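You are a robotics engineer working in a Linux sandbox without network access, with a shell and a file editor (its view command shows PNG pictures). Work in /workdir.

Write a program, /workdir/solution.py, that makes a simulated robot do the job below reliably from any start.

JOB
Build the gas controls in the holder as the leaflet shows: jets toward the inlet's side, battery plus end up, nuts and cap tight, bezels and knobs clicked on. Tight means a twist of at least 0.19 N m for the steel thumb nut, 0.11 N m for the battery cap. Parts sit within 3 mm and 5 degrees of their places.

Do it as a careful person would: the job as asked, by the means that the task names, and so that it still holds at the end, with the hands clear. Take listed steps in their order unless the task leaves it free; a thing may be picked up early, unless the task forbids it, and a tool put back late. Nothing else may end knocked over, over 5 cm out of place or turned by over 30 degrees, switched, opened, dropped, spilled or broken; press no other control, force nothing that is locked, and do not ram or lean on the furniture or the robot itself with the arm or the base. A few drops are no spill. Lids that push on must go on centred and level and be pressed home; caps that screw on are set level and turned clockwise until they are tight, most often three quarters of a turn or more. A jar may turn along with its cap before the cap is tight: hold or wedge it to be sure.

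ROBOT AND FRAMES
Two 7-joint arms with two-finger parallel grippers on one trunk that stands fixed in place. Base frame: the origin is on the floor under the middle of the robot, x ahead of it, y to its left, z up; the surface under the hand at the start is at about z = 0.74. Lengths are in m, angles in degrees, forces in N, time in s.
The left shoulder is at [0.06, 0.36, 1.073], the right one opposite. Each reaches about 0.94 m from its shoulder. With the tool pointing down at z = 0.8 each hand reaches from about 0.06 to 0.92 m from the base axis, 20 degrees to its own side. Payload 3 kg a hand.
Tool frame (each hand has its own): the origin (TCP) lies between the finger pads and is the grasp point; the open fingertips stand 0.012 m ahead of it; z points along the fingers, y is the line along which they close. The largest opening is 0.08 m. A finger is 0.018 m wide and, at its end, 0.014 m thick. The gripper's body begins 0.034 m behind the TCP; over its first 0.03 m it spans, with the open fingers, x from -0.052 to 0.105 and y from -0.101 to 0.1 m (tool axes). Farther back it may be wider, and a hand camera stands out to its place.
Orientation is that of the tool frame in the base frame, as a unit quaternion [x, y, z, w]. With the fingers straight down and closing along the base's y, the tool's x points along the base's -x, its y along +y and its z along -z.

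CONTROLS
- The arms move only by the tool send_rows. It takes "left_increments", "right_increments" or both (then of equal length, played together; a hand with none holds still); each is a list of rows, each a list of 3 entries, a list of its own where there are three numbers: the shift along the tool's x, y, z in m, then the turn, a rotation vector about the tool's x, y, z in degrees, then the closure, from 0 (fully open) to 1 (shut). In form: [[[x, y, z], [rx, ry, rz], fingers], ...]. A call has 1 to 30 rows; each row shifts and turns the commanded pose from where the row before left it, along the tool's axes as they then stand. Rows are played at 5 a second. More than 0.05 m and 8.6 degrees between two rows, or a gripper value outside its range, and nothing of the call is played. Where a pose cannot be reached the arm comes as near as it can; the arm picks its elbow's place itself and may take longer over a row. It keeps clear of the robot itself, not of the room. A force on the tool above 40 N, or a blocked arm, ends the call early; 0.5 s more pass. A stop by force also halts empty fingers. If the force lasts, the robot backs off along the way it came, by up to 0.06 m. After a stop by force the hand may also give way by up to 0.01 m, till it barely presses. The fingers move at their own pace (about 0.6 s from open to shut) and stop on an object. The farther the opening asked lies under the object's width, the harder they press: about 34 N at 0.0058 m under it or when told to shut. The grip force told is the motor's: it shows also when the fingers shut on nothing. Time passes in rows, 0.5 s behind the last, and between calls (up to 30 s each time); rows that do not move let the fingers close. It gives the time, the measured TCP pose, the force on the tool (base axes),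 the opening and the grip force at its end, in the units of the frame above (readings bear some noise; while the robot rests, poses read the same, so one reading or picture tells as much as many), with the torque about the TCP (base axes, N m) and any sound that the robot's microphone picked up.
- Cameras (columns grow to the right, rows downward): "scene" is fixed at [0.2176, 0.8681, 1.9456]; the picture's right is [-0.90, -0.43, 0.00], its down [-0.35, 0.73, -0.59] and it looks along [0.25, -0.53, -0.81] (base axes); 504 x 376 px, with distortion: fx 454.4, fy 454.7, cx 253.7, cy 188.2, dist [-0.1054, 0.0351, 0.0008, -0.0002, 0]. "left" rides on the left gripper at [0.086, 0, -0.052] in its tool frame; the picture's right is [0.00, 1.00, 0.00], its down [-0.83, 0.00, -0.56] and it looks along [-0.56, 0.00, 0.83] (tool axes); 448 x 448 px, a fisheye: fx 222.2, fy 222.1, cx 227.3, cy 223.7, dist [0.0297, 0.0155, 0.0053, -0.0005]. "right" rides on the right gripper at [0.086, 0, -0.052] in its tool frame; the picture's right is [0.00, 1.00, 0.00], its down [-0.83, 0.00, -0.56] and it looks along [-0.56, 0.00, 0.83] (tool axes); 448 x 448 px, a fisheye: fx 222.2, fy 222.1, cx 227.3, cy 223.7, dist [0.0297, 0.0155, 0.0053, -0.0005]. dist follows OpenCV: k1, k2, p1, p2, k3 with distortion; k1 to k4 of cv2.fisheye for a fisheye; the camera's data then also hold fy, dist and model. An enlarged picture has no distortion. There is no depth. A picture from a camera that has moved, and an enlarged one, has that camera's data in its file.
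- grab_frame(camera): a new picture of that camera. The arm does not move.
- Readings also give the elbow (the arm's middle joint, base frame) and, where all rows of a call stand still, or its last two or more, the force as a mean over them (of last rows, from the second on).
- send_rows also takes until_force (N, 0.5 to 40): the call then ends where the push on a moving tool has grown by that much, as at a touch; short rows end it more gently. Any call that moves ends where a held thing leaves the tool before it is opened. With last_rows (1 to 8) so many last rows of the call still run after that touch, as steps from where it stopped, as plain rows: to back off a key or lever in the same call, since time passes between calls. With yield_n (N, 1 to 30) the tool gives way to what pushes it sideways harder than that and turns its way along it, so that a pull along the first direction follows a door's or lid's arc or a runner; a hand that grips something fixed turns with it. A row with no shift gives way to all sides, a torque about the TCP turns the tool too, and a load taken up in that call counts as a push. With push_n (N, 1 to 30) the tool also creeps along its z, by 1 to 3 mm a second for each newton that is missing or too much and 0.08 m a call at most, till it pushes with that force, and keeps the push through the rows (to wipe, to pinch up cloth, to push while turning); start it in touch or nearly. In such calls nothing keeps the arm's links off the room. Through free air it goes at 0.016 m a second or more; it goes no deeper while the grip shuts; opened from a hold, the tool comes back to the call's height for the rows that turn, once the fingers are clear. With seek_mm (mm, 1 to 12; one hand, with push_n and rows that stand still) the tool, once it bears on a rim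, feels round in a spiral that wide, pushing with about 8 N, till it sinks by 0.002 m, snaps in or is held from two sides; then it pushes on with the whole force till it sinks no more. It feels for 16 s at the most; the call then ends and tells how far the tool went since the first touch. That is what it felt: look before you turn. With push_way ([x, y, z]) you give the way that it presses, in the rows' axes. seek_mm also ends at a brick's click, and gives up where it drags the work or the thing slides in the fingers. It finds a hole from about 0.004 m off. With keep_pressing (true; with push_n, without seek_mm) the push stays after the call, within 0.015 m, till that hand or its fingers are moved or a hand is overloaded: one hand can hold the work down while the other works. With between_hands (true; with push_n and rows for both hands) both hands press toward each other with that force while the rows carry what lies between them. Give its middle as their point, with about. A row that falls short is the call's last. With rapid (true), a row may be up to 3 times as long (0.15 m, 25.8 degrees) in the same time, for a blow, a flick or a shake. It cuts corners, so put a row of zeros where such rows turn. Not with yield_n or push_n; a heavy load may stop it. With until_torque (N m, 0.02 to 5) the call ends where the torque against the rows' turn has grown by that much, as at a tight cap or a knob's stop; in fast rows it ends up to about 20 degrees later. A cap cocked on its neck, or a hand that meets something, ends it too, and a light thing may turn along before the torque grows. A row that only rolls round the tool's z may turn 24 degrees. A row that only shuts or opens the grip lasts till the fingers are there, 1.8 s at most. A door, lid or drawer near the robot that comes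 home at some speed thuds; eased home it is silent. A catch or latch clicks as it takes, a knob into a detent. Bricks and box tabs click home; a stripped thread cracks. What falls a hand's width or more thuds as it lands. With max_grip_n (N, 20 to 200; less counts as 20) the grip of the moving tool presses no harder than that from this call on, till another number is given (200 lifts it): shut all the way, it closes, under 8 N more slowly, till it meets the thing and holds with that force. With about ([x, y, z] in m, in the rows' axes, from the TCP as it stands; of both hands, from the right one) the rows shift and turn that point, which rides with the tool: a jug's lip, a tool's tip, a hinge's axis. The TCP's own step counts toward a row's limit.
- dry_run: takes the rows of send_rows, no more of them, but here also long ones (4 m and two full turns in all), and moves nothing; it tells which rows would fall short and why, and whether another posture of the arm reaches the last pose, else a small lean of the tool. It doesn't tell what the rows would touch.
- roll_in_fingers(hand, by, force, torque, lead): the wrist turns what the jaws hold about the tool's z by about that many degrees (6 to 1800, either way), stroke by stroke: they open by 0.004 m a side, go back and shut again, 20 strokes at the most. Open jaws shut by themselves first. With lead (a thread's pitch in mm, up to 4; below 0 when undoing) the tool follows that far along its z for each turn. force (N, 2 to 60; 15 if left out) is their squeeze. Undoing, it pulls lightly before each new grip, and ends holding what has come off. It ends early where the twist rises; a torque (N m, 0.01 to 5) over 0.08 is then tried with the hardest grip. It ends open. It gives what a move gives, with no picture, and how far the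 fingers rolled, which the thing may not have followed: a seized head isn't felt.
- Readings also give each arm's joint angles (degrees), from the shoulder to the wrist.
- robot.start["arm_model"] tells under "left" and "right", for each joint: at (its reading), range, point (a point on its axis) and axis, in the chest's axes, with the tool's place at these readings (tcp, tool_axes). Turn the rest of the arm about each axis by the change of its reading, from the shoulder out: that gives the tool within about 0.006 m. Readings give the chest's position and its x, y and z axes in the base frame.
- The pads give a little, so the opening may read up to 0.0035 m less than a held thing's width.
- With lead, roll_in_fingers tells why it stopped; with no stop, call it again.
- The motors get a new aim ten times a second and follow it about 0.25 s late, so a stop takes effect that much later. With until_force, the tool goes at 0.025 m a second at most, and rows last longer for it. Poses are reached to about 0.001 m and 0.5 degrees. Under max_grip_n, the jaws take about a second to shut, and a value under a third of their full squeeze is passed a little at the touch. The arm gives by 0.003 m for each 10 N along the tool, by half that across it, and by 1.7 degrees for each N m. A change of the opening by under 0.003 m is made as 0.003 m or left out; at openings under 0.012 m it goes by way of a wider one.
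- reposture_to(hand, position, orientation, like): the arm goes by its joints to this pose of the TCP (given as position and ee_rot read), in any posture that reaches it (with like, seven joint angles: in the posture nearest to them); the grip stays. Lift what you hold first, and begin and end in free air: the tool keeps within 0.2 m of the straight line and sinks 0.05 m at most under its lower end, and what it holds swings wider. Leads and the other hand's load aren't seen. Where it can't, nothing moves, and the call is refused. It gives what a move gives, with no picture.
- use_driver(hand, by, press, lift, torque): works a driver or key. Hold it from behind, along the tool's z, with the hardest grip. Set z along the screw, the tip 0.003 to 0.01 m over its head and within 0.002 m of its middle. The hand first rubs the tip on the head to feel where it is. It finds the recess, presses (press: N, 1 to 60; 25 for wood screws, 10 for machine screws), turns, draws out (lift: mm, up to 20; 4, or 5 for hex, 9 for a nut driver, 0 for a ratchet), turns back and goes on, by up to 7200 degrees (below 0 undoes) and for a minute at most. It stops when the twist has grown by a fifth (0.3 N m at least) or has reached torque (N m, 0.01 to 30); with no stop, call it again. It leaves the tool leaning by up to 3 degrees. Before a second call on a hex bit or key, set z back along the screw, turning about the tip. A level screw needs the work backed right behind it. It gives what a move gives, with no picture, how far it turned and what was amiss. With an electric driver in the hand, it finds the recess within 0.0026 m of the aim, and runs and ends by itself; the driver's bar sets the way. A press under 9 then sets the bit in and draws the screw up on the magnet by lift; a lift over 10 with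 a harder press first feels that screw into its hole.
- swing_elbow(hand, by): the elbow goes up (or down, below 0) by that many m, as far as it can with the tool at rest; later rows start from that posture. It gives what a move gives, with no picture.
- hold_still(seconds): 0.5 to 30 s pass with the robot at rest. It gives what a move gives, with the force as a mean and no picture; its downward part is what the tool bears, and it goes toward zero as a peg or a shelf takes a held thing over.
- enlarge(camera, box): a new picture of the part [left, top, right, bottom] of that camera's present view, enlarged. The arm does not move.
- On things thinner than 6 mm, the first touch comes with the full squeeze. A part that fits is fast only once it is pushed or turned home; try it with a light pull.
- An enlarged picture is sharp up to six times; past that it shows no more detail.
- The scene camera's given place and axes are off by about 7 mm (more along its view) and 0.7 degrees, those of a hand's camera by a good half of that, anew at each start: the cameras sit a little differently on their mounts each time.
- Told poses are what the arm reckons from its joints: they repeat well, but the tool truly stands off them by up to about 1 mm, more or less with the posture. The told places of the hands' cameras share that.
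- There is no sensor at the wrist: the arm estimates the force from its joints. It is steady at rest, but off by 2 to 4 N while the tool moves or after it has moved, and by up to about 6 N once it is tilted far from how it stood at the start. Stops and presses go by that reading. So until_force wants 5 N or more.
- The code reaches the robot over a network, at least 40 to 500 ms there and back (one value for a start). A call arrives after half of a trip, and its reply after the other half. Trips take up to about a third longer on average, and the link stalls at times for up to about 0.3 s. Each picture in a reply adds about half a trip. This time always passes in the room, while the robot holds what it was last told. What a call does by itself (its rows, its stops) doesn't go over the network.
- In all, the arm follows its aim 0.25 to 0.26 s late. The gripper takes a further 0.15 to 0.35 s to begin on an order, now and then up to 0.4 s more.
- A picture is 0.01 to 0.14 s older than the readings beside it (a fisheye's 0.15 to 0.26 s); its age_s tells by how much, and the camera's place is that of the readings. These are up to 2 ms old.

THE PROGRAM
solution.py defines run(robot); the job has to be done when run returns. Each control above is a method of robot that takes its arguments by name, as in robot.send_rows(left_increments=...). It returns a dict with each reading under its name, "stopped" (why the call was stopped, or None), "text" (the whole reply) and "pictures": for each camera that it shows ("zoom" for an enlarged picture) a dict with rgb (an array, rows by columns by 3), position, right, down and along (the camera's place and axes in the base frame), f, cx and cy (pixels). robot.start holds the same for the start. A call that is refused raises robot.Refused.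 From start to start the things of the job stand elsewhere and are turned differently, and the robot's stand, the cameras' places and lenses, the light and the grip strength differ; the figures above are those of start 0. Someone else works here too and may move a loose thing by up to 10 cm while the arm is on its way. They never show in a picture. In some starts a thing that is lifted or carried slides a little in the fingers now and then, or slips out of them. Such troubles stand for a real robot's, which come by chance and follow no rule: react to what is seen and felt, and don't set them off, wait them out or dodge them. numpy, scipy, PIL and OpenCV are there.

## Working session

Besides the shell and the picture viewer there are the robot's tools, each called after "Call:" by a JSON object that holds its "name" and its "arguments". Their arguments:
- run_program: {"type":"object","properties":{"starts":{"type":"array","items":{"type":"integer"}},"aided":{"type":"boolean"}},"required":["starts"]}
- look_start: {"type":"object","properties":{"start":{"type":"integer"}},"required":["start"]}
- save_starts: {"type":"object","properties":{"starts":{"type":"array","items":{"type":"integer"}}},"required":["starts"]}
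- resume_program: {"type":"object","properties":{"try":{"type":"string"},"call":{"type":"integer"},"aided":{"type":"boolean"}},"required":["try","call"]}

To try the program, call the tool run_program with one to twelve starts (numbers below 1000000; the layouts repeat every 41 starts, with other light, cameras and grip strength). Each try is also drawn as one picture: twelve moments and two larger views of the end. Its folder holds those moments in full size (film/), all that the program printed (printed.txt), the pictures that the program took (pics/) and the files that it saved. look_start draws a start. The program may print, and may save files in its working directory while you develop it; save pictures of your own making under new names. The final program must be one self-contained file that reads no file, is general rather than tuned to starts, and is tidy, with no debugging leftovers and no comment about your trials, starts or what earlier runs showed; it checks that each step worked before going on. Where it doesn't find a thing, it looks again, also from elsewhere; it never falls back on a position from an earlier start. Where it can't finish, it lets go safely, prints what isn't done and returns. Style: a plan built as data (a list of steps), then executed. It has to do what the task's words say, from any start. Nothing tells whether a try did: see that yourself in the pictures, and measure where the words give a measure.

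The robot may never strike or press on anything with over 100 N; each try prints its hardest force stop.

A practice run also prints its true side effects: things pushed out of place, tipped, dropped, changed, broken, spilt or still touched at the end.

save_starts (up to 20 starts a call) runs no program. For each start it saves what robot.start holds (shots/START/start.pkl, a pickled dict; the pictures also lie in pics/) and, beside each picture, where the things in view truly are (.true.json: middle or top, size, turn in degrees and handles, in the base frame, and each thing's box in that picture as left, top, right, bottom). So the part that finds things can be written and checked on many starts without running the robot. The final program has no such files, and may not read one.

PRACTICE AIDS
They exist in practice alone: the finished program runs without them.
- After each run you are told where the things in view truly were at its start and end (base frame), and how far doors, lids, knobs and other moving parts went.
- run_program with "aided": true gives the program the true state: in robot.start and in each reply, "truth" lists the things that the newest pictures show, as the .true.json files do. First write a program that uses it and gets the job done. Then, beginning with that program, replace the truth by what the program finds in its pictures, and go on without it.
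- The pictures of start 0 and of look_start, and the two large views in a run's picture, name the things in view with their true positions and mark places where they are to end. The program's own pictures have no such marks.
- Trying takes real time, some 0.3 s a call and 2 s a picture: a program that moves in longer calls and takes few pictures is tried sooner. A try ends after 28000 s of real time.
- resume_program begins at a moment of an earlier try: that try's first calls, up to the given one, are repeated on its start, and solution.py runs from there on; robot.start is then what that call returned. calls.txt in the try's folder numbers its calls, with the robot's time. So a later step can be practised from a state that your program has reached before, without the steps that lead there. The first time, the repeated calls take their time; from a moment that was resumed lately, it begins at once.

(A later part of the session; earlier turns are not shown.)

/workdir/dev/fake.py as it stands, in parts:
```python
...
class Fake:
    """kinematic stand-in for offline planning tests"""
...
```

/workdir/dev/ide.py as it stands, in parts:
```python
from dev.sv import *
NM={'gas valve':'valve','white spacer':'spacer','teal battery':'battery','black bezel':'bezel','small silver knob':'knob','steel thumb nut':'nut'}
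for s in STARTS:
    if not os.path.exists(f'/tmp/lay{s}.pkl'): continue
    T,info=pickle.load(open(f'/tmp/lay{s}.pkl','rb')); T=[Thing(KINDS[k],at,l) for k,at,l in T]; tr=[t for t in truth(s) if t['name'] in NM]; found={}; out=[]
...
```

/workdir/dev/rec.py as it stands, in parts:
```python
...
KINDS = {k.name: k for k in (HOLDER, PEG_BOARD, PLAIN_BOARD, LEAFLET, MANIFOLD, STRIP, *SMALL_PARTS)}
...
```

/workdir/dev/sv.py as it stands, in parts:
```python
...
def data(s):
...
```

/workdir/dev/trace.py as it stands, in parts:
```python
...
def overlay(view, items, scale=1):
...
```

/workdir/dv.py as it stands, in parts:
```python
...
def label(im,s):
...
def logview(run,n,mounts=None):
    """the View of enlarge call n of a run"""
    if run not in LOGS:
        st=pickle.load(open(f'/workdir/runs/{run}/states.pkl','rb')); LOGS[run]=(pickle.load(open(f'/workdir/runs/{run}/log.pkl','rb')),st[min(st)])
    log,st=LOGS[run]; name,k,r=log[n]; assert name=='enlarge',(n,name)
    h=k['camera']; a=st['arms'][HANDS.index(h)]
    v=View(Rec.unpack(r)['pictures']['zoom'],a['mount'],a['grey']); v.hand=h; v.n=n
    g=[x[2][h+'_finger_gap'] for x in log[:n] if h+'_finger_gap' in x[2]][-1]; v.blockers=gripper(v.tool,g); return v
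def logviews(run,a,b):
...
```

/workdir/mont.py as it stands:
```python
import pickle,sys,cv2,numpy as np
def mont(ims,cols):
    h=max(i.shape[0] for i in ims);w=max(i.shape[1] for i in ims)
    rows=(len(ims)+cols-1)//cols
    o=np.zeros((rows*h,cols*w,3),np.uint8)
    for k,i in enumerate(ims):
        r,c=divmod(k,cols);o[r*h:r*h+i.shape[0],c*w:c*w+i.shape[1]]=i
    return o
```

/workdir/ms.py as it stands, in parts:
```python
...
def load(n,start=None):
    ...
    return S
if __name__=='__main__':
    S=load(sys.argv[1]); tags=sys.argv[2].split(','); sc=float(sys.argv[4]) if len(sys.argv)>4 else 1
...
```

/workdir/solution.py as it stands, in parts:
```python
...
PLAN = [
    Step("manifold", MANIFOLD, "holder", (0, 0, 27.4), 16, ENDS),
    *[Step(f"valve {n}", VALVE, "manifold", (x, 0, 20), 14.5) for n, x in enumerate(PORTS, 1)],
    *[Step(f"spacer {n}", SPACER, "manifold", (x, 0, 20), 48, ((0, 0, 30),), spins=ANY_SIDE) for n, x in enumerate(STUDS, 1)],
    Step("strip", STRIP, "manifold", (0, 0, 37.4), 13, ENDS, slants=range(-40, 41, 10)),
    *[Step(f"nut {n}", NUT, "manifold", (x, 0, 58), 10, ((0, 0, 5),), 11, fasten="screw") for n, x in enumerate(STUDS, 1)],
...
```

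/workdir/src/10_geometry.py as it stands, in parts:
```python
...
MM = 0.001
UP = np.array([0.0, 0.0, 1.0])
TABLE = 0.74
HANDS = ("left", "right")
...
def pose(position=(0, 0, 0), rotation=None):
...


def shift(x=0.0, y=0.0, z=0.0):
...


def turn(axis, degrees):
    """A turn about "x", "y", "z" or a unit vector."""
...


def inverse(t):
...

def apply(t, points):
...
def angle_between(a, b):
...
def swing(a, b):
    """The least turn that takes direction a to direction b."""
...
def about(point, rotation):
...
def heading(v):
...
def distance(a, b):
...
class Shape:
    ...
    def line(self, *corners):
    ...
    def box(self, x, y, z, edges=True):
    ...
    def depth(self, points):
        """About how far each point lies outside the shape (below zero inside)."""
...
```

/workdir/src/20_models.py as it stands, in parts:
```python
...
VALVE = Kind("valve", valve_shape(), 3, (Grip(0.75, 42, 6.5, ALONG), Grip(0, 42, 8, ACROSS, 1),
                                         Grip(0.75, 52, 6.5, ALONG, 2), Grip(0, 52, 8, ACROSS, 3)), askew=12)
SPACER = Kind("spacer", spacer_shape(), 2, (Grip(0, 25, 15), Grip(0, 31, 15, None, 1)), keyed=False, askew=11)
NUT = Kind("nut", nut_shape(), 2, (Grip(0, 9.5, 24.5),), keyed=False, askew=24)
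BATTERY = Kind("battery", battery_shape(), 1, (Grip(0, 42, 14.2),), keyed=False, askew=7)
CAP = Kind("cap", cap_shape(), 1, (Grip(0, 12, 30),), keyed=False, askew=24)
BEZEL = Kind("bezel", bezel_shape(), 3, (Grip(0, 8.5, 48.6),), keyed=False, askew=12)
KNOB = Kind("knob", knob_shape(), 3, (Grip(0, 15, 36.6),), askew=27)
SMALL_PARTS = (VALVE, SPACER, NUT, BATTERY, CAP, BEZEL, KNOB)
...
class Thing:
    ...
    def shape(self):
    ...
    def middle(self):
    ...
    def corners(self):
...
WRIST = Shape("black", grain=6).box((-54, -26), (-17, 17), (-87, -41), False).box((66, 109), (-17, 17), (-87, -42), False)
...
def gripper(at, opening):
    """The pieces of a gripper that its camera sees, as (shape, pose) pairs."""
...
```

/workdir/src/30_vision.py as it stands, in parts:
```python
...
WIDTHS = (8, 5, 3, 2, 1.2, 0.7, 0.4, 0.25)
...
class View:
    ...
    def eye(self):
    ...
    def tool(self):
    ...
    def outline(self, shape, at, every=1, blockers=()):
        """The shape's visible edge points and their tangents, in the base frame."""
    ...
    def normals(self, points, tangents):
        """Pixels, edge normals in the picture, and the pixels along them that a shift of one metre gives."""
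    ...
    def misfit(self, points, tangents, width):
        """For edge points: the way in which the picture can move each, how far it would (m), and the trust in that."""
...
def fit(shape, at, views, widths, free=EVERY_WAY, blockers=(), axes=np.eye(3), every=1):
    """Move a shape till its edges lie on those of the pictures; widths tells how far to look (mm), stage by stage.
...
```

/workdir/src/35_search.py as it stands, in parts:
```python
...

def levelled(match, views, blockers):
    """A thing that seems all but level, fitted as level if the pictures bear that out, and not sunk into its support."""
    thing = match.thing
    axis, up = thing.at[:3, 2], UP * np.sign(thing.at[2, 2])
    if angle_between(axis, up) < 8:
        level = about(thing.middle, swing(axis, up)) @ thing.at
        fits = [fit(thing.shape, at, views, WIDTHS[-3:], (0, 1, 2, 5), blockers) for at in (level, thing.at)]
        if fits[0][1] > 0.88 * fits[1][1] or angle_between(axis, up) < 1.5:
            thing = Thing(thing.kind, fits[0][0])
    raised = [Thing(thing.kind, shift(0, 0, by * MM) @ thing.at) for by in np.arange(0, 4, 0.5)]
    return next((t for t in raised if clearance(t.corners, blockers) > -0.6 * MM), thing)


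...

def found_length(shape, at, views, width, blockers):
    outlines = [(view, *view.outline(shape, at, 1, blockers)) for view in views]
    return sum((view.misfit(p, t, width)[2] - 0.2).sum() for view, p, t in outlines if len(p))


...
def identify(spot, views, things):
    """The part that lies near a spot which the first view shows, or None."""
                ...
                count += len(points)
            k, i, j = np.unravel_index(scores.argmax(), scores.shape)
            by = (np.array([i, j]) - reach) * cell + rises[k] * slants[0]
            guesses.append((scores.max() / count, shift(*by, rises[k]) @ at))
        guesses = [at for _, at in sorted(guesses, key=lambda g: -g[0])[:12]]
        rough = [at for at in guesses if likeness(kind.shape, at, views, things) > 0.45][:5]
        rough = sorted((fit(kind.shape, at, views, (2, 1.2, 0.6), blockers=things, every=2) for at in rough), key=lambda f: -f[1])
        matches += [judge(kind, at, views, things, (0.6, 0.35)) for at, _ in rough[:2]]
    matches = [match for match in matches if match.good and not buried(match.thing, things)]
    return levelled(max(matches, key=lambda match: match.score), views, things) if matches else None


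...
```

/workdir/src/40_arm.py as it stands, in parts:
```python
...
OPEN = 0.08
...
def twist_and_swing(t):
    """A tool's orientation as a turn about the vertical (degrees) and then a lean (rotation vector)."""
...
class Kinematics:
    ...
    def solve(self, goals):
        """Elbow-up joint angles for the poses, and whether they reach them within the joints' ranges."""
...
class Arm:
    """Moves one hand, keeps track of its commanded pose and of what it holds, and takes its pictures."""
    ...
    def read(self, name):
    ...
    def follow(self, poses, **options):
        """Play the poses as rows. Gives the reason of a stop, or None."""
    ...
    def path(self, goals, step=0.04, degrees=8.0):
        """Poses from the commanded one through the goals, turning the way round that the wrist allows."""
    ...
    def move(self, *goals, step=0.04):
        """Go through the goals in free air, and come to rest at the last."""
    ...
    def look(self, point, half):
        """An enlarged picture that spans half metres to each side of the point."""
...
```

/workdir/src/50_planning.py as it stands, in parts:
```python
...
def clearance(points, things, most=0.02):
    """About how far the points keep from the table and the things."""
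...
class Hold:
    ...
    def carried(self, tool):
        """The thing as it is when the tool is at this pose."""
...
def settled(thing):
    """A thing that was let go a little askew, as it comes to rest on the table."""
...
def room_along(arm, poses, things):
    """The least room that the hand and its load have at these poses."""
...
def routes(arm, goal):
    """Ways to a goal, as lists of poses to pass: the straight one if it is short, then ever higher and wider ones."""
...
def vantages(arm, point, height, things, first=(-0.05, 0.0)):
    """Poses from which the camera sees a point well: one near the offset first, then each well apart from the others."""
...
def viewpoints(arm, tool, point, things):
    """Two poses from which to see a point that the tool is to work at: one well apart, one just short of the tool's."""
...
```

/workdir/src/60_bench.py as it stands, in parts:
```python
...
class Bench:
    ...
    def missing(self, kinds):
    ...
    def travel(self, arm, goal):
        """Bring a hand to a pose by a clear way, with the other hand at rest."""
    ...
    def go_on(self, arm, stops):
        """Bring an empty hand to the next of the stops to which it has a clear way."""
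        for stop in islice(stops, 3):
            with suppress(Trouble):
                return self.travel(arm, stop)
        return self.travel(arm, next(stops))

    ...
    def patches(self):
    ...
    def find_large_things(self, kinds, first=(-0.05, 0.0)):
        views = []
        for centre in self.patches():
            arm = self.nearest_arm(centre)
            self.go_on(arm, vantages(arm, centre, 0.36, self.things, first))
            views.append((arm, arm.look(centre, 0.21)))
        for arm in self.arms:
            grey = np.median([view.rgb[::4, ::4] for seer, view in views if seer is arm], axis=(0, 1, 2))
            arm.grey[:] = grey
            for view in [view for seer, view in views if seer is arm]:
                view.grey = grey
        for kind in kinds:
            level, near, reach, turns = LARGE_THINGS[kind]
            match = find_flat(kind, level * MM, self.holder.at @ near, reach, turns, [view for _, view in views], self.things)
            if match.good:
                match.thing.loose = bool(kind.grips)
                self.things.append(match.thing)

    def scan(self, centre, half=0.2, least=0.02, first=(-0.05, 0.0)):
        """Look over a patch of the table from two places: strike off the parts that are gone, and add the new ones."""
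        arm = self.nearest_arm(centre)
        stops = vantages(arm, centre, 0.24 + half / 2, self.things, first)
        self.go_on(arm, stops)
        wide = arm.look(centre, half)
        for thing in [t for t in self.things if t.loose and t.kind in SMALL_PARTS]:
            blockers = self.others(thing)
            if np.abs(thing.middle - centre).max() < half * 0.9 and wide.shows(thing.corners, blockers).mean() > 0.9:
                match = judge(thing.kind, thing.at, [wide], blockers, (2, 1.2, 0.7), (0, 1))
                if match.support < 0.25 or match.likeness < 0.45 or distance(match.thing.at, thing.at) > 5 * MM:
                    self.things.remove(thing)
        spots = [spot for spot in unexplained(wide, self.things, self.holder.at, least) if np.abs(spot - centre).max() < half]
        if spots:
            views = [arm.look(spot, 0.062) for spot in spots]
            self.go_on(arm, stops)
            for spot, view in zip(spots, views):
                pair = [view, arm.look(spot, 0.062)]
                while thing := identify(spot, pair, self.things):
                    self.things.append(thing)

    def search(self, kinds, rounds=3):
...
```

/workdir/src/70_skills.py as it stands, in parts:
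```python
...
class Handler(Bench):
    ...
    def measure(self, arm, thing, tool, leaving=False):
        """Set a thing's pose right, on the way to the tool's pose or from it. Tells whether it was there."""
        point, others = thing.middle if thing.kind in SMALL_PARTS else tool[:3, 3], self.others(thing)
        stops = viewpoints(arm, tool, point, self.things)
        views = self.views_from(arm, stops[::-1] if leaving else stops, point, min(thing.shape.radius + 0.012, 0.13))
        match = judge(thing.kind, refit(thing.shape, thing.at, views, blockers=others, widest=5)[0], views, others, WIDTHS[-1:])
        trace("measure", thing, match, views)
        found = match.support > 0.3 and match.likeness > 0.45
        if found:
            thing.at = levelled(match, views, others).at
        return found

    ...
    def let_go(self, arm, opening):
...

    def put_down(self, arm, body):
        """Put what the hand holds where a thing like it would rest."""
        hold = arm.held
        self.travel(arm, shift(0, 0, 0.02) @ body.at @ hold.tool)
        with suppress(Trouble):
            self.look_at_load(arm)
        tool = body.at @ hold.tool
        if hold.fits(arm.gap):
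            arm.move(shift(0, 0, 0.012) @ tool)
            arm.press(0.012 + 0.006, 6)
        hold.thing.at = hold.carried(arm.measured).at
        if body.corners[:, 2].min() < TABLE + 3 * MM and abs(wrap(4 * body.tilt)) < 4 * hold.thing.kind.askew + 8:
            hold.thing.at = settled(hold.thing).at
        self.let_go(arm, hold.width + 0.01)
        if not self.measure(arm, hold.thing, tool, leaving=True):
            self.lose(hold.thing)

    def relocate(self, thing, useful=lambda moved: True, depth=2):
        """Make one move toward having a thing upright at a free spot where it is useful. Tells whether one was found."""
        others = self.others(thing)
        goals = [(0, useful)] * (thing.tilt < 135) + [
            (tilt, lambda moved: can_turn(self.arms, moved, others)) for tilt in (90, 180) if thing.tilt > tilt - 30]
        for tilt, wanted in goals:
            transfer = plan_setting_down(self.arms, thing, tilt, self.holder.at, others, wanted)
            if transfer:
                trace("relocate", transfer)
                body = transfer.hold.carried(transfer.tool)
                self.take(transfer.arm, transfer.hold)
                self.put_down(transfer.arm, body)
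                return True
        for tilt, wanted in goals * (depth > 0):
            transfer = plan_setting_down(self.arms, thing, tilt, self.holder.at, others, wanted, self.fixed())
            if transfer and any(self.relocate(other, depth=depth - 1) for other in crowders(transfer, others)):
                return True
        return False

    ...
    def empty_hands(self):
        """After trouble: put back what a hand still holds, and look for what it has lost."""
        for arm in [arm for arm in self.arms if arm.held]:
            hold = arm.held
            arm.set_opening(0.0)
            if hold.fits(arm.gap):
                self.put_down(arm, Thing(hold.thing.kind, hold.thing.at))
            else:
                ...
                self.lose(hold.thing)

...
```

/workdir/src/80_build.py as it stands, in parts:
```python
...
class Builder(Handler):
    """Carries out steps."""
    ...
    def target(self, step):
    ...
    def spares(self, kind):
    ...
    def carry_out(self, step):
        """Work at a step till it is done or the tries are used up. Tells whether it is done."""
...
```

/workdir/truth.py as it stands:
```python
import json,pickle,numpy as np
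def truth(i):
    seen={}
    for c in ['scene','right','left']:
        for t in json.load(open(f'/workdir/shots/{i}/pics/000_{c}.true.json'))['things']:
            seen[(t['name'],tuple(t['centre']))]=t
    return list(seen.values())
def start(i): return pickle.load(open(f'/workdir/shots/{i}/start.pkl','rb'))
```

```bash
cd /workdir && python3 - <<'E'
p='src/70_skills.py'; s=open(p).read()
a=s.index('    def put_down'); b=s.index('    def relocate')
s=s[:a]+'''    def put_down(self, arm, at, rest):
        """Lower the held thing to a pose and let it go, so that it comes to rest at another."""
        hold = arm.held
        self.travel(arm, shift(0, 0, 0.025) @ at @ hold.tool)
        with suppress(Trouble):
            self.look_at_load(arm)
        arm.move(shift(0, 0, 0.01) @ at @ hold.tool)
        arm.press(0.01 + 0.006, 6)
        hold.thing.at = rest
        self.let_go(arm, hold.width + 0.01)
        if not self.measure(arm, hold.thing, at @ hold.tool, leaving=True):
            self.lose(hold.thing)

'''+s[b:]
s=s.replace("self.put_down(transfer.arm, body)","self.put_down(transfer.arm, body.at, settled(body).at)")
s=s.replace("self.put_down(arm, Thing(hold.thing.kind, hold.thing.at))","self.put_down(arm, hold.thing.at, hold.thing.at)")
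open(p,'w').write(s)
p='src/60_bench.py'; s=open(p).read()
s=s.replace('''to which it has a clear way."""
''','''to which it has a clear way."""
        arm.opening = OPEN
''')
open(p,'w').write(s)
E
cat > dev/sim.py <<'E'
"""offline planning test: ./py dev/sim.py lay:1 rnd:5 ..."""
from dev.fake import *
import dv, time, io, contextlib
G=vars(dv)
class Fk(Fake):
    def send_rows(s,**k):
        r=Fake.send_rows(s,**k); r['heard']='snap'
        for a in s.b.arms:
            if s.want[a.hand] and a.opening==0: r[a.hand+'_finger_gap']=s.want[a.hand]-0.001
        return r
class Sim(Builder):
    def measure(s,arm,thing,tool,leaving=False):
        point=thing.middle if thing.kind in SMALL_PARTS else tool[:3,3]; st=viewpoints(arm,tool,point,s.things)
        for x in (st[::-1] if leaving else st): s.travel(arm,x)
        return True
    def take(s,arm,hold): arm.robot.want[arm.hand]=hold.width; Builder.take(s,arm,hold)
    def look_at_load(s,arm): pass
    def lose(s,thing): raise SystemError('lose')
    def aim_at(s,arm,step,tool):
        for mark in step.marks:
            point=apply(s.target(step),np.array(mark)*MM)
            for x in (islice(vantages(arm,point,0.19,s.things),2) if mark[0] else viewpoints(arm,tool,point,s.things)): s.travel(arm,x)
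    def screw(s,arm,t): pass
    def insert(s,arm,step,seat):
        ok=Builder.insert(s,arm,step,seat); arm.move(shift(0,0,step.let_go*MM)@seat@arm.held.tool); return ok
def press(s,depth,force,step=0): s.follow(s.path([shift(0,0,-depth+5*MM)@s.aim])); return True
Arm.press=press
LOG=[]
def tr(tag,*a):
    if tag in('fit','relocate'):
        t=a[-1]; g=t.hold.thing.at@t.hold.tool; b=t.hold.carried(t.tool)
        LOG.append(f'{"  " if tag=="fit" else "R "}{a[0].name if tag=="fit" else t.hold.thing.kind.name} {t.arm.hand[0]} c{t.cost:.1f} from {t.hold.thing.middle.round(3)} t{t.hold.thing.tilt:.0f} z{t.hold.tool[2,3]*1000:.0f} sl{t.hold.slant:.0f} lean {angle_between(g[:3,2],-UP):.0f} -> {b.middle.round(2)} t{b.tilt:.0f} lean {angle_between(t.tool[:3,2],-UP):.0f} [{time.time()-T0[0]:.0f}s]')
G['trace']=tr; T0=[0]
def lay(s): return [Thing(KINDS[k],at,l) for k,at,l in pickle.load(open(f'/tmp/lay{s}.pkl','rb'))[0]]
REAL=[1,5,6,10,16,18,24,26,27,28]
NM={'gas valve':VALVE,'white spacer':SPACER,'teal battery':BATTERY,'black bezel':BEZEL,'small silver knob':KNOB,'steel thumb nut':NUT}
def rnd(seed):
    rng=np.random.default_rng(seed); s=REAL[seed%10]; T=[t for t in lay(s) if t.kind not in SMALL_PARTS]
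    pool={k:[] for k in SMALL_PARTS}
    for i in range(30):
        for t in truth(i):
            if t['name'] in NM: pool[NM[t['name']]].append((t['centre'],t['tilt']))
    pool[CAP]=[(c,{90:180}.get(t,t)) for c,t in pool[KNOB]]
    for k in SMALL_PARTS:
        for _ in range(k.count):
            while True:
                c,tilt=pool[k][rng.integers(len(pool[k]))]
                if tilt not in (0,90,180) and not (k is VALVE and tilt==41) and not (k is BEZEL and tilt<22): tilt=0
                rest=turn('y',tilt) if k is not VALVE else {0:np.eye(4),41:turn('x',-41),90:[turn('y',90),turn('y',-90),turn('x',90)][rng.integers(3)]}[tilt]
                at=turn('z',rng.uniform(0,360))@rest@turn('z',0 if k is VALVE else rng.uniform(0,360))
                at=pose(np.array(c)+rng.normal(0,0.005,3)-apply(at,k.shape.middle))@at; ok=False
                for lev in (0,12,14):
                    th=Thing(k,shift(0,0,TABLE+lev*MM-apply(at,k.shape.corners)[:,2].min())@at)
                    if clearance(th.skin+0.0005*UP,T)>0 and clearance(th.skin+0.001*UP,[t for t in T if t.loose])>0.0009 and (lev==0 or clearance((th.middle*(1,1,0)+UP*(TABLE+lev*MM-0.004))[None],[t for t in T if not t.loose])<-0.003): ok=True; break
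                if ok and all(np.linalg.norm((th.middle-o.middle)[:2])>0.042 for o in T if o.kind in SMALL_PARTS): T.append(th); break
    return s,T
def sim(name,verbose=False):
    m,n=name.split(':'); n=int(n); s,T=(n,lay(n)) if m=='lay' else rnd(n)
    r=Fk(s); r.want={h:0 for h in HANDS}; b=r.b=Sim(r); b.things=T; b.holder=T[0]; LOG.clear(); T0[0]=time.time(); res='ok'
    for a in b.arms: b.travel(a,a.rest)
    out=io.StringIO()
    for step in PLAN:
        if not b.spares(step.kind): 
            b.things.append(Thing(step.kind,b.target(step),False)); b.built[step.name]=b.things[-1]; continue
        try:
            with contextlib.redirect_stdout(out): ok=b.carry_out(step)
        except SystemError as e: ok=False
        if not ok:
            res='FAIL '+step.name+' '+str([(t.middle.round(3),round(t.tilt)) for t in b.spares(step.kind)]); pickle.dump(([(t.kind.name,t.at,t.loose) for t in b.things],{k:b.things.index(v) for k,v in b.built.items()},s),open(f'/tmp/fail_{m}{n}.pkl','wb')); break
    print(name,res,'reloc',sum(l[0]=='R' for l in LOG),'rows',r.rows,'%.0fs'%(time.time()-T0[0]),dict(Counter(out.getvalue().splitlines())) or '',flush=True)
    open(f'/tmp/sim_{m}{n}.txt','w').write('\n'.join(LOG)+'\n')
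if __name__=='__main__':
    G['TRIES']=8
    for a in sys.argv[1:]: sim(a)
E
sleep 30; cat /tmp/i0.txt /tmp/i1.txt | tr '\n' ' '; ./py dev/ide.py
```

```text
1 150s 6 141s 18 126s 24 106s 5 154s 10 92s 16 109s 26 98s ## 1 15 found; truth 14
   cap  cap n134 r0 t29 s0.45 l0.98 len 555 at [ 0.739 -0.034  0.758]
## 5 15 found; truth 14
   cap  cap n154 r0 t180 s0.58 l1.00 len 512 at [ 0.854 -0.401  0.753]
## 6 16 found; truth 14
   ok   spacer n71 r1 t17 s0.46 l1.00 len 330 at [0.56  0.319 0.759] true t0 err 5.8
   FALSE nut n97 r0 t77 s0.36 l0.58 len 345 at [0.75  0.131 0.752] nearest same 156
   ok   bezel n125 r0 t0 s0.32 l0.90 len 785 at [ 0.593 -0.251  0.76 ] true t0 err 4.5
   cap  cap n156 r0 t3 s0.41 l0.95 len 562 at [ 0.792 -0.327  0.753]
## 10 13 found; truth 14
   FALSE bezel n142 r0 t90 s0.46 l0.68 len 685 at [ 0.726 -0.419  0.759] nearest same 179
   cap  cap n159 r0 t0 s0.71 l1.00 len 553 at [ 0.588 -0.37   0.767]
   MISS gas valve [0.628, 0.515, 0.779] 0
   MISS white spacer [0.588, 0.491, 0.747] 90
   MISS black bezel [0.628, -0.181, 0.761] 17
## 16 15 found; truth 14
   cap  cap n165 r0 t0 s0.59 l1.00 len 557 at [ 0.603 -0.39   0.752]
## 18 18 found; truth 14
   FALSE spacer n66 r1 t69 s0.38 l1.00 len 256 at [0.524 0.527 0.759] nearest same 15
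   FALSE nut n98 r0 t77 s0.42 l1.00 len 403 at [0.694 0.348 0.77 ] nearest same 121
   FALSE nut n98 r1 t102 s0.31 l1.00 len 334 at [0.717 0.354 0.762] nearest same 102
   cap  cap n134 r0 t0 s0.70 l0.98 len 560 at [ 0.737 -0.181  0.768]
## 24 13 found; truth 14
   cap  cap n103 r0 t0 s0.68 l0.98 len 551 at [ 0.495 -0.366  0.754]
   ok   bezel n104 r0 t17 s0.18 l0.97 len 832 at [ 0.541 -0.149  0.754] true t16 err 4.0
   MISS white spacer [0.725, 0.136, 0.758] 0
   MISS white spacer [0.548, 0.406, 0.758] 0
## 26 13 found; truth 14
   ok   spacer n66 r0 t0 s0.70 l0.96 len 329 at [0.499 0.363 0.761] true t0 err 3.2
   ok   spacer n66 r1 t0 s0.71 l0.98 len 330 at [0.539 0.351 0.761] true t0 err 3.4
   ok   valve n108 r0 t0 s0.44 l0.95 len 1231 at [ 0.562 -0.068  0.793] true t0 err 3.8
   cap  cap n109 r0 t0 s0.44 l0.97 len 559 at [ 0.498 -0.233  0.753]
   ok   knob n110 r0 t0 s0.46 l0.90 len 950 at [ 0.619 -0.149  0.765] true t0 err 3.8
   ok   battery n111 r0 t0 s0.53 l0.72 len 320 at [ 0.391 -0.213  0.766] true t0 err 3.5
   MISS gas valve [0.625, 0.479, 0.779] 0
   MISS black bezel [0.595, -0.513, 0.747] 0
```

```bash
cd /workdir && cat > /tmp/t.py <<'E'
from dev.sv import *
ims=[]
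for s,n in((6,97),(6,71),(10,142),(18,66),(18,98)):
    run,large,scan,_=data(s); T,info=pickle.load(open(f'/tmp/lay{s}.pkl','rb')); T=[Thing(KINDS[k],at,l) for k,at,l in T]
    ns=[x[1] for c,nw,sp in scan for x in sp if x[1] and x[1][0]==n][0]
    for m in ns[:2]: ims.append(label(overlay(logview(run,m),[(T[j].shape,T[j].at) for j,nn,*_ in info if nn==n],1),f'{s} {m}'))
ims=ims[0::2]+ims[1::2]
cv2.imwrite('v/a.png',cv2.resize(mont(ims,5),None,fx=0.75,fy=0.75,interpolation=cv2.INTER_AREA))
E
./py /tmp/t.py
```

```text
(no output)
```

View /workdir/v/a.png

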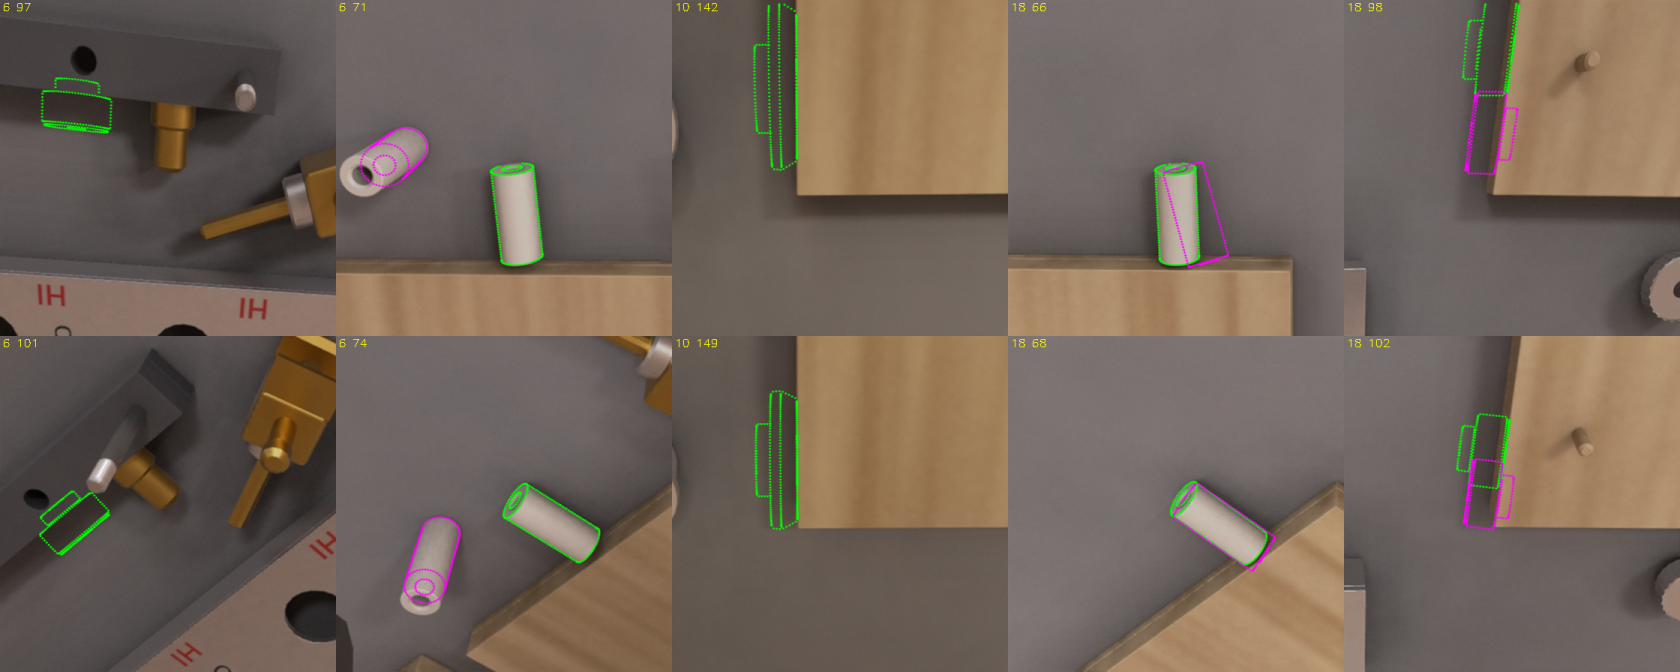

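```bash
cd /workdir && cat > /tmp/t.py <<'E'
from dev.sv import *
import scipy.linalg as sl
NM={'gas valve':'valve','white spacer':'spacer','teal battery':'battery','black bezel':'bezel','small silver knob':'knob','steel thumb nut':'nut'}
def weakest(th,vs,T,w):
    out=[]
    for v in vs:
        p,t=v.outline(th.shape,th.at,1,T)
        if len(p)<5: out.append(0); continue
        ways,_,wt=v.misfit(p,t,w); n=v.normals(p,t)[1]
        out.append(sl.eigh(n.T*wt@n,n.T@n)[0][0])
    return out
tv=[];
for s in STARTS:
    if not os.path.exists(f'/tmp/lay{s}.pkl'): continue
    run,large,scan,_=data(s); T,info=pickle.load(open(f'/tmp/lay{s}.pkl','rb')); T=[Thing(KINDS[k],at,l) for k,at,l in T]; tr=[t for t in truth(s) if t['name'] in NM]
    for j,n,r,su,li,le in info:
        th=T[j]; ns=[x[1] for c,nw,sp in scan for x in sp if x[1] and x[1][0]==n][0]; vs=[logview(run,m) for m in ns[:2]]
        th=Thing(th.kind,fit(th.shape,th.at,vs,(1.2,0.6,0.35),blockers=T[:j])[0])
        d=min(np.linalg.norm(th.middle-t['centre'])+(NM[t['name']]!=th.kind.name) for t in tr); w=weakest(th,vs,T[:j],0.5)
        if d<0.009 or th.kind is CAP: tv.append((round(np.mean(w),2),s,n,th.kind.name,np.round(w,2),round(th.tilt)))
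        else: print('FALSE',s,n,th.kind.name,np.round(w,2))
tv.sort(key=lambda x:x[0])
for x in tv[:12]: print(x)
print(len(tv),tv[len(tv)//2])
E
./py /tmp/t.py
```

```text
FALSE 6 97 nut [0.04 0.02]
FALSE 10 142 bezel [0.   0.09]
FALSE 18 66 spacer [0.18 0.35]
FALSE 18 98 nut [0.   0.01]
FALSE 18 98 nut [0.02 0.25]
FALSE 27 97 spacer [0.28 0.45]
(np.float64(0.33), 6, 71, 'spacer', array([0.31, 0.34]), 15)
(np.float64(0.39), 6, 125, 'bezel', array([0.17, 0.6 ]), 0)
(np.float64(0.41), 6, 124, 'bezel', array([0.52, 0.3 ]), 5)
(np.float64(0.43), 26, 126, 'bezel', array([0.47, 0.39]), 3)
(np.float64(0.45), 26, 108, 'valve', array([0.57, 0.32]), 0)
(np.float64(0.46), 6, 140, 'knob', array([0.59, 0.33]), 26)
(np.float64(0.46), 28, 68, 'nut', array([0.41, 0.52]), 90)
(np.float64(0.48), 26, 110, 'knob', array([0.36, 0.6 ]), 1)
(np.float64(0.49), 26, 109, 'cap', array([0.61, 0.38]), 1)
(np.float64(0.49), 26, 128, 'bezel', array([0.5 , 0.47]), 3)
(np.float64(0.5), 5, 127, 'bezel', array([0.5, 0.5]), 17)
(np.float64(0.5), 6, 126, 'battery', array([0.39, 0.61]), 1)
143 (np.float64(0.64), 6, 80, 'valve', array([0.63, 0.65]), 0)
```

```bash
cd /workdir && python3 - <<'E'
p='src/35_search.py'; s=open(p).read()
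a=s.index('def levelled'); b=s.index('def found_length')
s=s[:a]+'''def levelled(thing, views, blockers):
    """A thing that seems all but level, fitted as level if the pictures bear that out, and not sunk into its support."""
    axis, up = thing.at[:3, 2], UP * np.sign(thing.at[2, 2])
    if angle_between(axis, up) > 8:
        return thing
    (at, support), (_, askew) = (fit(thing.shape, at, views, WIDTHS[-3:], (0, 1, 2, 5), blockers)
                                 for at in (about(thing.middle, swing(axis, up)) @ thing.at, thing.at))
    if support < 0.88 * askew and angle_between(axis, up) > 1.5:
        return thing
    raised = [Thing(thing.kind, shift(0, 0, by * MM) @ at) for by in np.arange(0, 4, 0.5)]
    return next((t for t in raised if clearance(t.corners, blockers) > -0.8 * MM), raised[0])


def plausible(thing, views, things):
    """Whether a thing has room to be where it seems, and has its edges found in every direction, not along one line."""
    inner = apply(thing.at, 0.7 * thing.shape.skin + 0.3 * thing.shape.middle)
    buried = [inner[:, 2] < TABLE - MM] + [other.shape.depth(apply(inverse(other.at), inner)) < 0 for other in things]
    twice = any(other.kind is thing.kind and np.linalg.norm(other.middle - thing.middle) < 0.02 for other in things)
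    weakest = 0.0
    for view in views:
        points, tangents = view.outline(thing.shape, thing.at, 1, things)
        if len(points) > 10:
            normals, trust = view.normals(points, tangents)[1], view.misfit(points, tangents, 0.5)[2]
            shares = np.linalg.solve(normals.T @ normals + 0.01 * np.eye(2), normals.T * trust @ normals)
            weakest += np.linalg.eigvals(shares).real.min() / len(views)
    return np.any(buried, axis=0).mean() < 0.15 and not twice and weakest > 0.25


'''+s[b:]
s=s.replace("not buried(match.thing, things)]","plausible(match.thing, views, things)]")
s=s.replace("levelled(max(matches, key=lambda match: match.score), views, things)","levelled(max(matches, key=lambda match: match.score).thing, views, things)")
open(p,'w').write(s)
p='src/70_skills.py'; s=open(p).read()
s=s.replace("levelled(match, views, others).at","levelled(match.thing, views, others).at")
open(p,'w').write(s)
p='src/60_bench.py'; s=open(p).read()
s=s.replace('''                pair = [view, arm.look(spot, 0.062)]
                while thing := identify(spot, pair, self.things):
                    self.things.append(thing)
''','''                thing = identify(spot, [view, arm.look(spot, 0.062)], self.things)
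                if thing:
                    self.things.append(thing)
''')
s=s.replace('''            for centre in self.patches():
                if any(kind''','''            alike = [thing.middle for thing in self.things if thing.kind in self.missing(kinds)]
            for centre in sorted(self.patches(), key=lambda c: sum(np.linalg.norm(c - middle) for middle in alike)):
                if any(kind''')
open(p,'w').write(s)
E
cat > /tmp/t.py <<'E'
from dv import *
# clean the offline layouts: drop false finds, add the missed parts from the truth
NM={'gas valve':VALVE,'white spacer':SPACER,'teal battery':BATTERY,'black bezel':BEZEL,'small silver knob':KNOB,'steel thumb nut':NUT}
for s in [1,5,6,10,16,18,24,26,27,28]:
    T,info=pickle.load(open(f'/tmp/lay{s}.pkl','rb')); T=[Thing(KINDS[k],at,l) for k,at,l in T]; tr=[t for t in truth(s) if t['name'] in NM]
    out=[t for t in T if t.kind not in SMALL_PARTS or t.kind is CAP]
    for t in tr:
        k=NM[t['name']]; c=[x for x in T if x.kind is k and np.linalg.norm(x.middle-t['centre'])<0.009]
        at=c[0].at if c else turn('z',t['yaw'])@turn('y',t['tilt'])
        if t['tilt']==0: at=turn('z',heading(at[:3,0]))
        at=pose(t['centre']-apply(at,k.shape.middle))@at; th=Thing(k,at)
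        if t['tilt']==0: th.at[2,3]=min((0.74,0.752,0.754),key=lambda z:abs(z-th.corners[:,2].min()))+th.at[2,3]-th.corners[:,2].min()
        out.append(th)
    pickle.dump(([(t.kind.name,t.at,t.loose) for t in out],None),open(f'dev/lay{s}.pkl','wb'))
E
./py /tmp/t.py; sed -i 's#/tmp/lay#/workdir/dev/lay#' dev/sim.py
(./py dev/sim.py lay:1 lay:5 lay:6 lay:10 lay:16 > /tmp/s0.txt 2>&1 &) ; timeout 560 ./py dev/sim.py lay:18 lay:24 lay:26 lay:27 lay:28 2>&1 | cut -c1-400; cut -c1-400 /tmp/s0.txt
```

```text
lay:18 ok reloc 5 rows 3026 55s {'bezel 2: no clear way for the right hand': 1}
lay:24 FAIL valve 3 [(array([0.692, 0.132, 0.752]), 90)] reloc 0 rows 481 17s 
lay:26 ok reloc 4 rows 2883 44s 
lay:27 ok reloc 6 rows 3243 34s 
lay:28 ok reloc 5 rows 3175 33s 
lay:1 ok reloc 5 rows 3123 56s 
lay:5 FAIL valve 3 [(array([0.568, 0.115, 0.752]), 90)] reloc 9 rows 1188 30s {'valve 3: no clear way for the left hand': 8}
lay:6 ok reloc 8 rows 3327 66s 
lay:10 FAIL spacer 2 [(array([0.588, 0.491, 0.747]), 90)] reloc 2 rows 920 24s 
```

```bash
cd /workdir && sleep 20; cut -c1-400 /tmp/s0.txt | tail -1; cat /tmp/sim_lay6.txt; tail -3 /tmp/sim_lay5.txt; cat > dev/top.py <<'E'
from dv import *
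def top(T,px=0.0012,box=(0.28,1.1,-0.66,0.72),hands=()):
    im=np.full((int((box[1]-box[0])/px),int((box[3]-box[2])/px),3),90,np.uint8)
    P=lambda p:np.c_[(box[3]-p[:,1])/px,(box[1]-p[:,0])/px].astype(np.int32)
    col={'wood':(120,170,210),'white':(240,240,240),'brass':(0,160,220),'steel':(200,200,200),'dark':(50,50,50),'black':(10,10,10),'teal':(160,130,0),'red':(0,0,220),'blue':(200,50,0),'copper':(50,100,200)}
    for t in T:
        for c,_ in t.shape.solids:
            h=cv2.convexHull(P(apply(t.at,c))); cv2.fillPoly(im,[h],col[t.shape.paints[0]]); cv2.polylines(im,[h],True,(0,0,0),1)
    for tool,op in hands:
        for sh,at in [*gripper(tool,op),(WRIST,tool)]:
            for c,_ in sh.solids[:2]: cv2.polylines(im,[cv2.convexHull(P(apply(at,c)))],True,(0,255,0),1)
    return im
def loadfail(n):
    T,b,s=pickle.load(open(f'/tmp/fail_{n}.pkl','rb')); return [Thing(KINDS[k],at,l) for k,at,l in T],b,s
if __name__=='__main__':
    cv2.imwrite('v/a.png',mont([label(top(loadfail(n)[0],0.002),n) for n in sys.argv[1:]],min(3,len(sys.argv)-1)))
E
./py dev/top.py lay24 lay5 lay10
```

```text
lay:10 FAIL spacer 2 [(array([0.588, 0.491, 0.747]), 90)] reloc 2 rows 920 24s 
R bezel l c2.8 from [ 0.627 -0.052  0.759] t0 z16 sl0 lean 0 -> [0.49 0.08 0.75] t0 lean 0 [8s]
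  manifold r c2.0 from [0.737 0.03  0.773] t0 z16 sl0 lean 0 -> [0.65 0.04 0.8 ] t0 lean 0 [8s]
  valve 1 l c0.9 from [0.727 0.354 0.792] t0 z42 sl0 lean 0 -> [0.65 0.14 0.81] t0 lean 0 [10s]
R valve l c2.9 from [0.782 0.211 0.766] t90 z42 sl-90 lean 1 -> [ 0.43 -0.13  0.77] t90 lean 0 [13s]
R valve l c10.9 from [0.551 0.467 0.752] t90 z42 sl65 lean 25 -> [0.43 0.2  0.78] t12 lean 53 [15s]
  valve 2 r c0.2 from [0.438 0.195 0.778] t0 z42 sl0 lean 0 -> [0.65 0.06 0.81] t0 lean 0 [16s]
R valve r c7.7 from [ 0.429 -0.131  0.767] t90 z52 sl-40 lean 50 -> [ 0.43 -0.07  0.78] t0 lean 40 [18s]
  valve 3 l c0.2 from [ 0.429 -0.071  0.778] t0 z42 sl0 lean 0 -> [ 0.65 -0.02  0.81] t0 lean 0 [18s]
  spacer 1 l c0.8 from [0.562 0.314 0.758] t0 z25 sl0 lean 0 -> [0.64 0.2  0.8 ] t0 lean 0 [20s]
R spacer l c3.5 from [0.587 0.356 0.747] t88 z25 sl-90 lean 2 -> [ 0.43 -0.13  0.75] t90 lean 0 [24s]
R spacer r c12.6 from [ 0.429 -0.131  0.747] t90 z25 sl-40 lean 50 -> [ 0.43 -0.13  0.76] t7 lean 33 [27s]
  spacer 2 r c0.4 from [ 0.429 -0.133  0.758] t0 z25 sl0 lean 0 -> [ 0.64 -0.12  0.8 ] t0 lean 0 [29s]
  strip r c3.7 from [0.834 0.063 0.761] t0 z34 sl-10 lean 10 -> [0.64 0.04 0.83] t0 lean 10 [30s]
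  nut 1 l c2.7 from [0.813 0.506 0.747] t0 z15 sl0 lean 0 -> [0.64 0.2  0.83] t0 lean 0 [33s]
R nut l c8.5 from [0.652 0.252 0.752] t50 z16 sl-10 lean 40 -> [ 0.43 -0.13  0.75] t0 lean 10 [37s]
  nut 2 l c2.6 from [ 0.429 -0.131  0.747] t0 z15 sl0 lean 0 -> [ 0.64 -0.12  0.83] t0 lean 0 [40s]
  battery l c1.8 from [ 0.56  -0.021  0.765] t0 z48 sl0 lean 0 -> [ 0.64 -0.08  0.83] t0 lean 0 [43s]
  cap r c1.8 from [ 0.792 -0.327  0.753] t3 z18 sl0 lean 3 -> [ 0.64 -0.08  0.85] t0 lean 0 [44s]
  bezel 1 r c4.5 from [ 0.597 -0.252  0.761] t0 z16 sl0 lean 0 -> [0.64 0.14 0.83] t0 lean 0 [50s]
  bezel 2 r c4.6 from [0.49  0.079 0.747] t0 z16 sl0 lean 0 -> [0.64 0.06 0.83] t0 lean 0 [55s]
  bezel 3 r c4.7 from [ 0.532 -0.384  0.747] t0 z16 sl0 lean 0 -> [ 0.64 -0.02  0.83] t0 lean 0 [57s]
  knob 1 r c0.9 from [ 0.698 -0.467  0.753] t0 z18 sl0 lean 0 -> [0.64 0.14 0.85] t0 lean 0 [59s]
  knob 2 r c0.8 from [ 0.737 -0.214  0.767] t0 z18 sl0 lean 0 -> [0.64 0.06 0.85] t0 lean 0 [60s]
R knob r c2.3 from [ 0.803 -0.206  0.76 ] t26 z20 sl-25 lean 1 -> [ 0.43 -0.07  0.75] t0 lean 25 [64s]
  knob 3 l c0.8 from [ 0.429 -0.071  0.753] t0 z18 sl0 lean 0 -> [ 0.64 -0.02  0.85] t0 lean 0 [65s]
R valve l c9.4 from [0.568 0.115 0.752] t90 z52 sl-40 lean 50 -> [0.43 0.06 0.78] t0 lean 40 [22s]
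R valve l c9.4 from [0.568 0.115 0.752] t90 z52 sl-40 lean 50 -> [0.43 0.06 0.78] t0 lean 40 [25s]
R valve l c9.4 from [0.568 0.115 0.752] t90 z52 sl-40 lean 50 -> [0.43 0.06 0.78] t0 lean 40 [28s]
```

View /workdir/v/a.png

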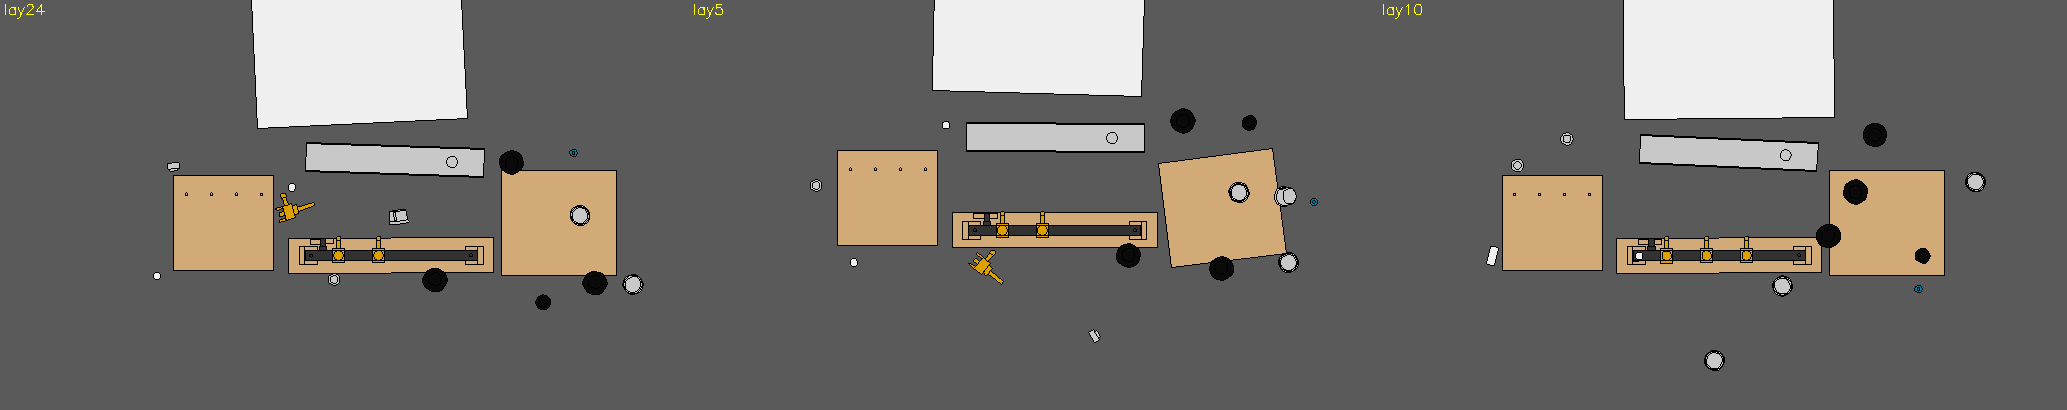

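```bash
cd /workdir && cat > /tmp/t.py <<'E'
from dev.sim import *
import traceback
pr=G['plan_route']
def dbg(arm,goal,things):
    try: return pr(arm,goal,things)
    except Trouble:
        print([f.name for f in traceback.extract_stack()[-6:-1]],arm.hand,'held',bool(arm.held),file=sys.stderr)
        for t in (arm.aim,goal): print('  ',t[:3,3].round(3),'twist %.0f'%twist_and_swing(t)[0],np.degrees(twist_and_swing(t)[1]).round(),'room %.1f'%(room_along(arm,[t],things)*1000),np.degrees(arm.kinematics.solve([t])[0][0]).round(),file=sys.stderr)
        ends=[(end, room_along(arm, [end], things) - 2 * MM) for end in (arm.aim, goal)]; o=[]
        for route in routes(arm,goal):
            poses=arm.path(route,0.02,5); q,re=arm.kinematics.solve(poses)
            wanted=[min(0.012, *(room + max(0.0, distance(tool, end) - 0.05) / 5 for end, room in ends)) for tool in poses]
            bad=[i for i,(t,w) in enumerate(zip(poses,wanted)) if room_along(arm,[t],things)<=w]
            o.append(f'{len(poses)}:u{np.flatnonzero(~re)[[0,-1]] if (~re).any() else ""}b{bad[:1]}{bad[-1:]}')
        print('  ',' '.join(o[:16]),file=sys.stderr); raise SystemError
G['plan_route']=dbg
for a in sys.argv[1:]: sim(a)
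E
./py /tmp/t.py lay:5 lay:18 2>&1 | cut -c1-700; cat /tmp/s0.txt | tail -1
```

```text
['advance', '<genexpr>', 'relocate', 'put_down', 'travel'] left held True
   [0.541 0.101 0.797] twist -130 [ 38. -32.   0.] room 16.9 [ 40.  33.  -0. 120. -69.  55. -33.]
   [0.418 0.05  0.831] twist -30 [-20. -35.   0.] room 20.0 [  39.   15.    0.  139. -157.   15. -195.]
   71:u[55 67]b[][] 71:u[55 67]b[][] 78:u[60 74]b[][] 48:u[31 44]b[][] 73:u[56 69]b[][] 72:u[53 67]b[][] 78:u[58 73]b[][] 48:u[31 44]b[][] 74:u[54 70]b[][] 109:u[ 35 103]b[][] 109:u[ 35 103]b[][] 116:u[ 42 110]b[][] 118:u[ 34 112]b[][] 111:u[ 36 105]b[][] 110:u[ 35 104]b[][] 116:u[ 41 110]b[][]
lay:5 FAIL valve 3 [(array([0.568, 0.115, 0.752]), 90)] reloc 2 rows 635 19s 
['fit_in', 'take', 'take', 'measure', 'travel'] right held False
   [ 0.542 -0.166  0.89 ] twist 12 [  4. -19.   0.] room 20.0 [ 20.   9.  -0. 145. -20.   7.  27.]
   [ 0.489 -0.178  0.803] twist 12 [  4. -19.   0.] room 20.0 [ 31.  21.  -0. 151.  32. -12. -14.]
   6:u[4 4]b[][] 8:u[6 6]b[][] 8:u[6 6]b[][] 9:u[7 7]b[][] 10:u[8 8]b[][] 10:u[8 8]b[][] 8:u[6 6]b[][] 9:u[7 7]b[][] 10:u[8 8]b[][] 10:u[8 8]b[][] 9:u[7 7]b[][] 9:u[7 7]b[][] 10:u[8 8]b[][] 11:u[9 9]b[][] 11:u[9 9]b[][] 9:u[7 7]b[][]
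lay:18 FAIL bezel 2 [(array([ 0.506, -0.174,  0.751]), 19), (array([ 0.84 , -0.155,  0.747]), 0)] reloc 4 rows 2147 42s 
lay:16 FAIL knob 2 [(array([ 0.854, -0.297,  0.759]), 90), (array([ 0.899, -0.187,  0.753]), 0)] reloc 12 rows 3143 60s {'knob 2: no clear way for the right hand': 8}
```

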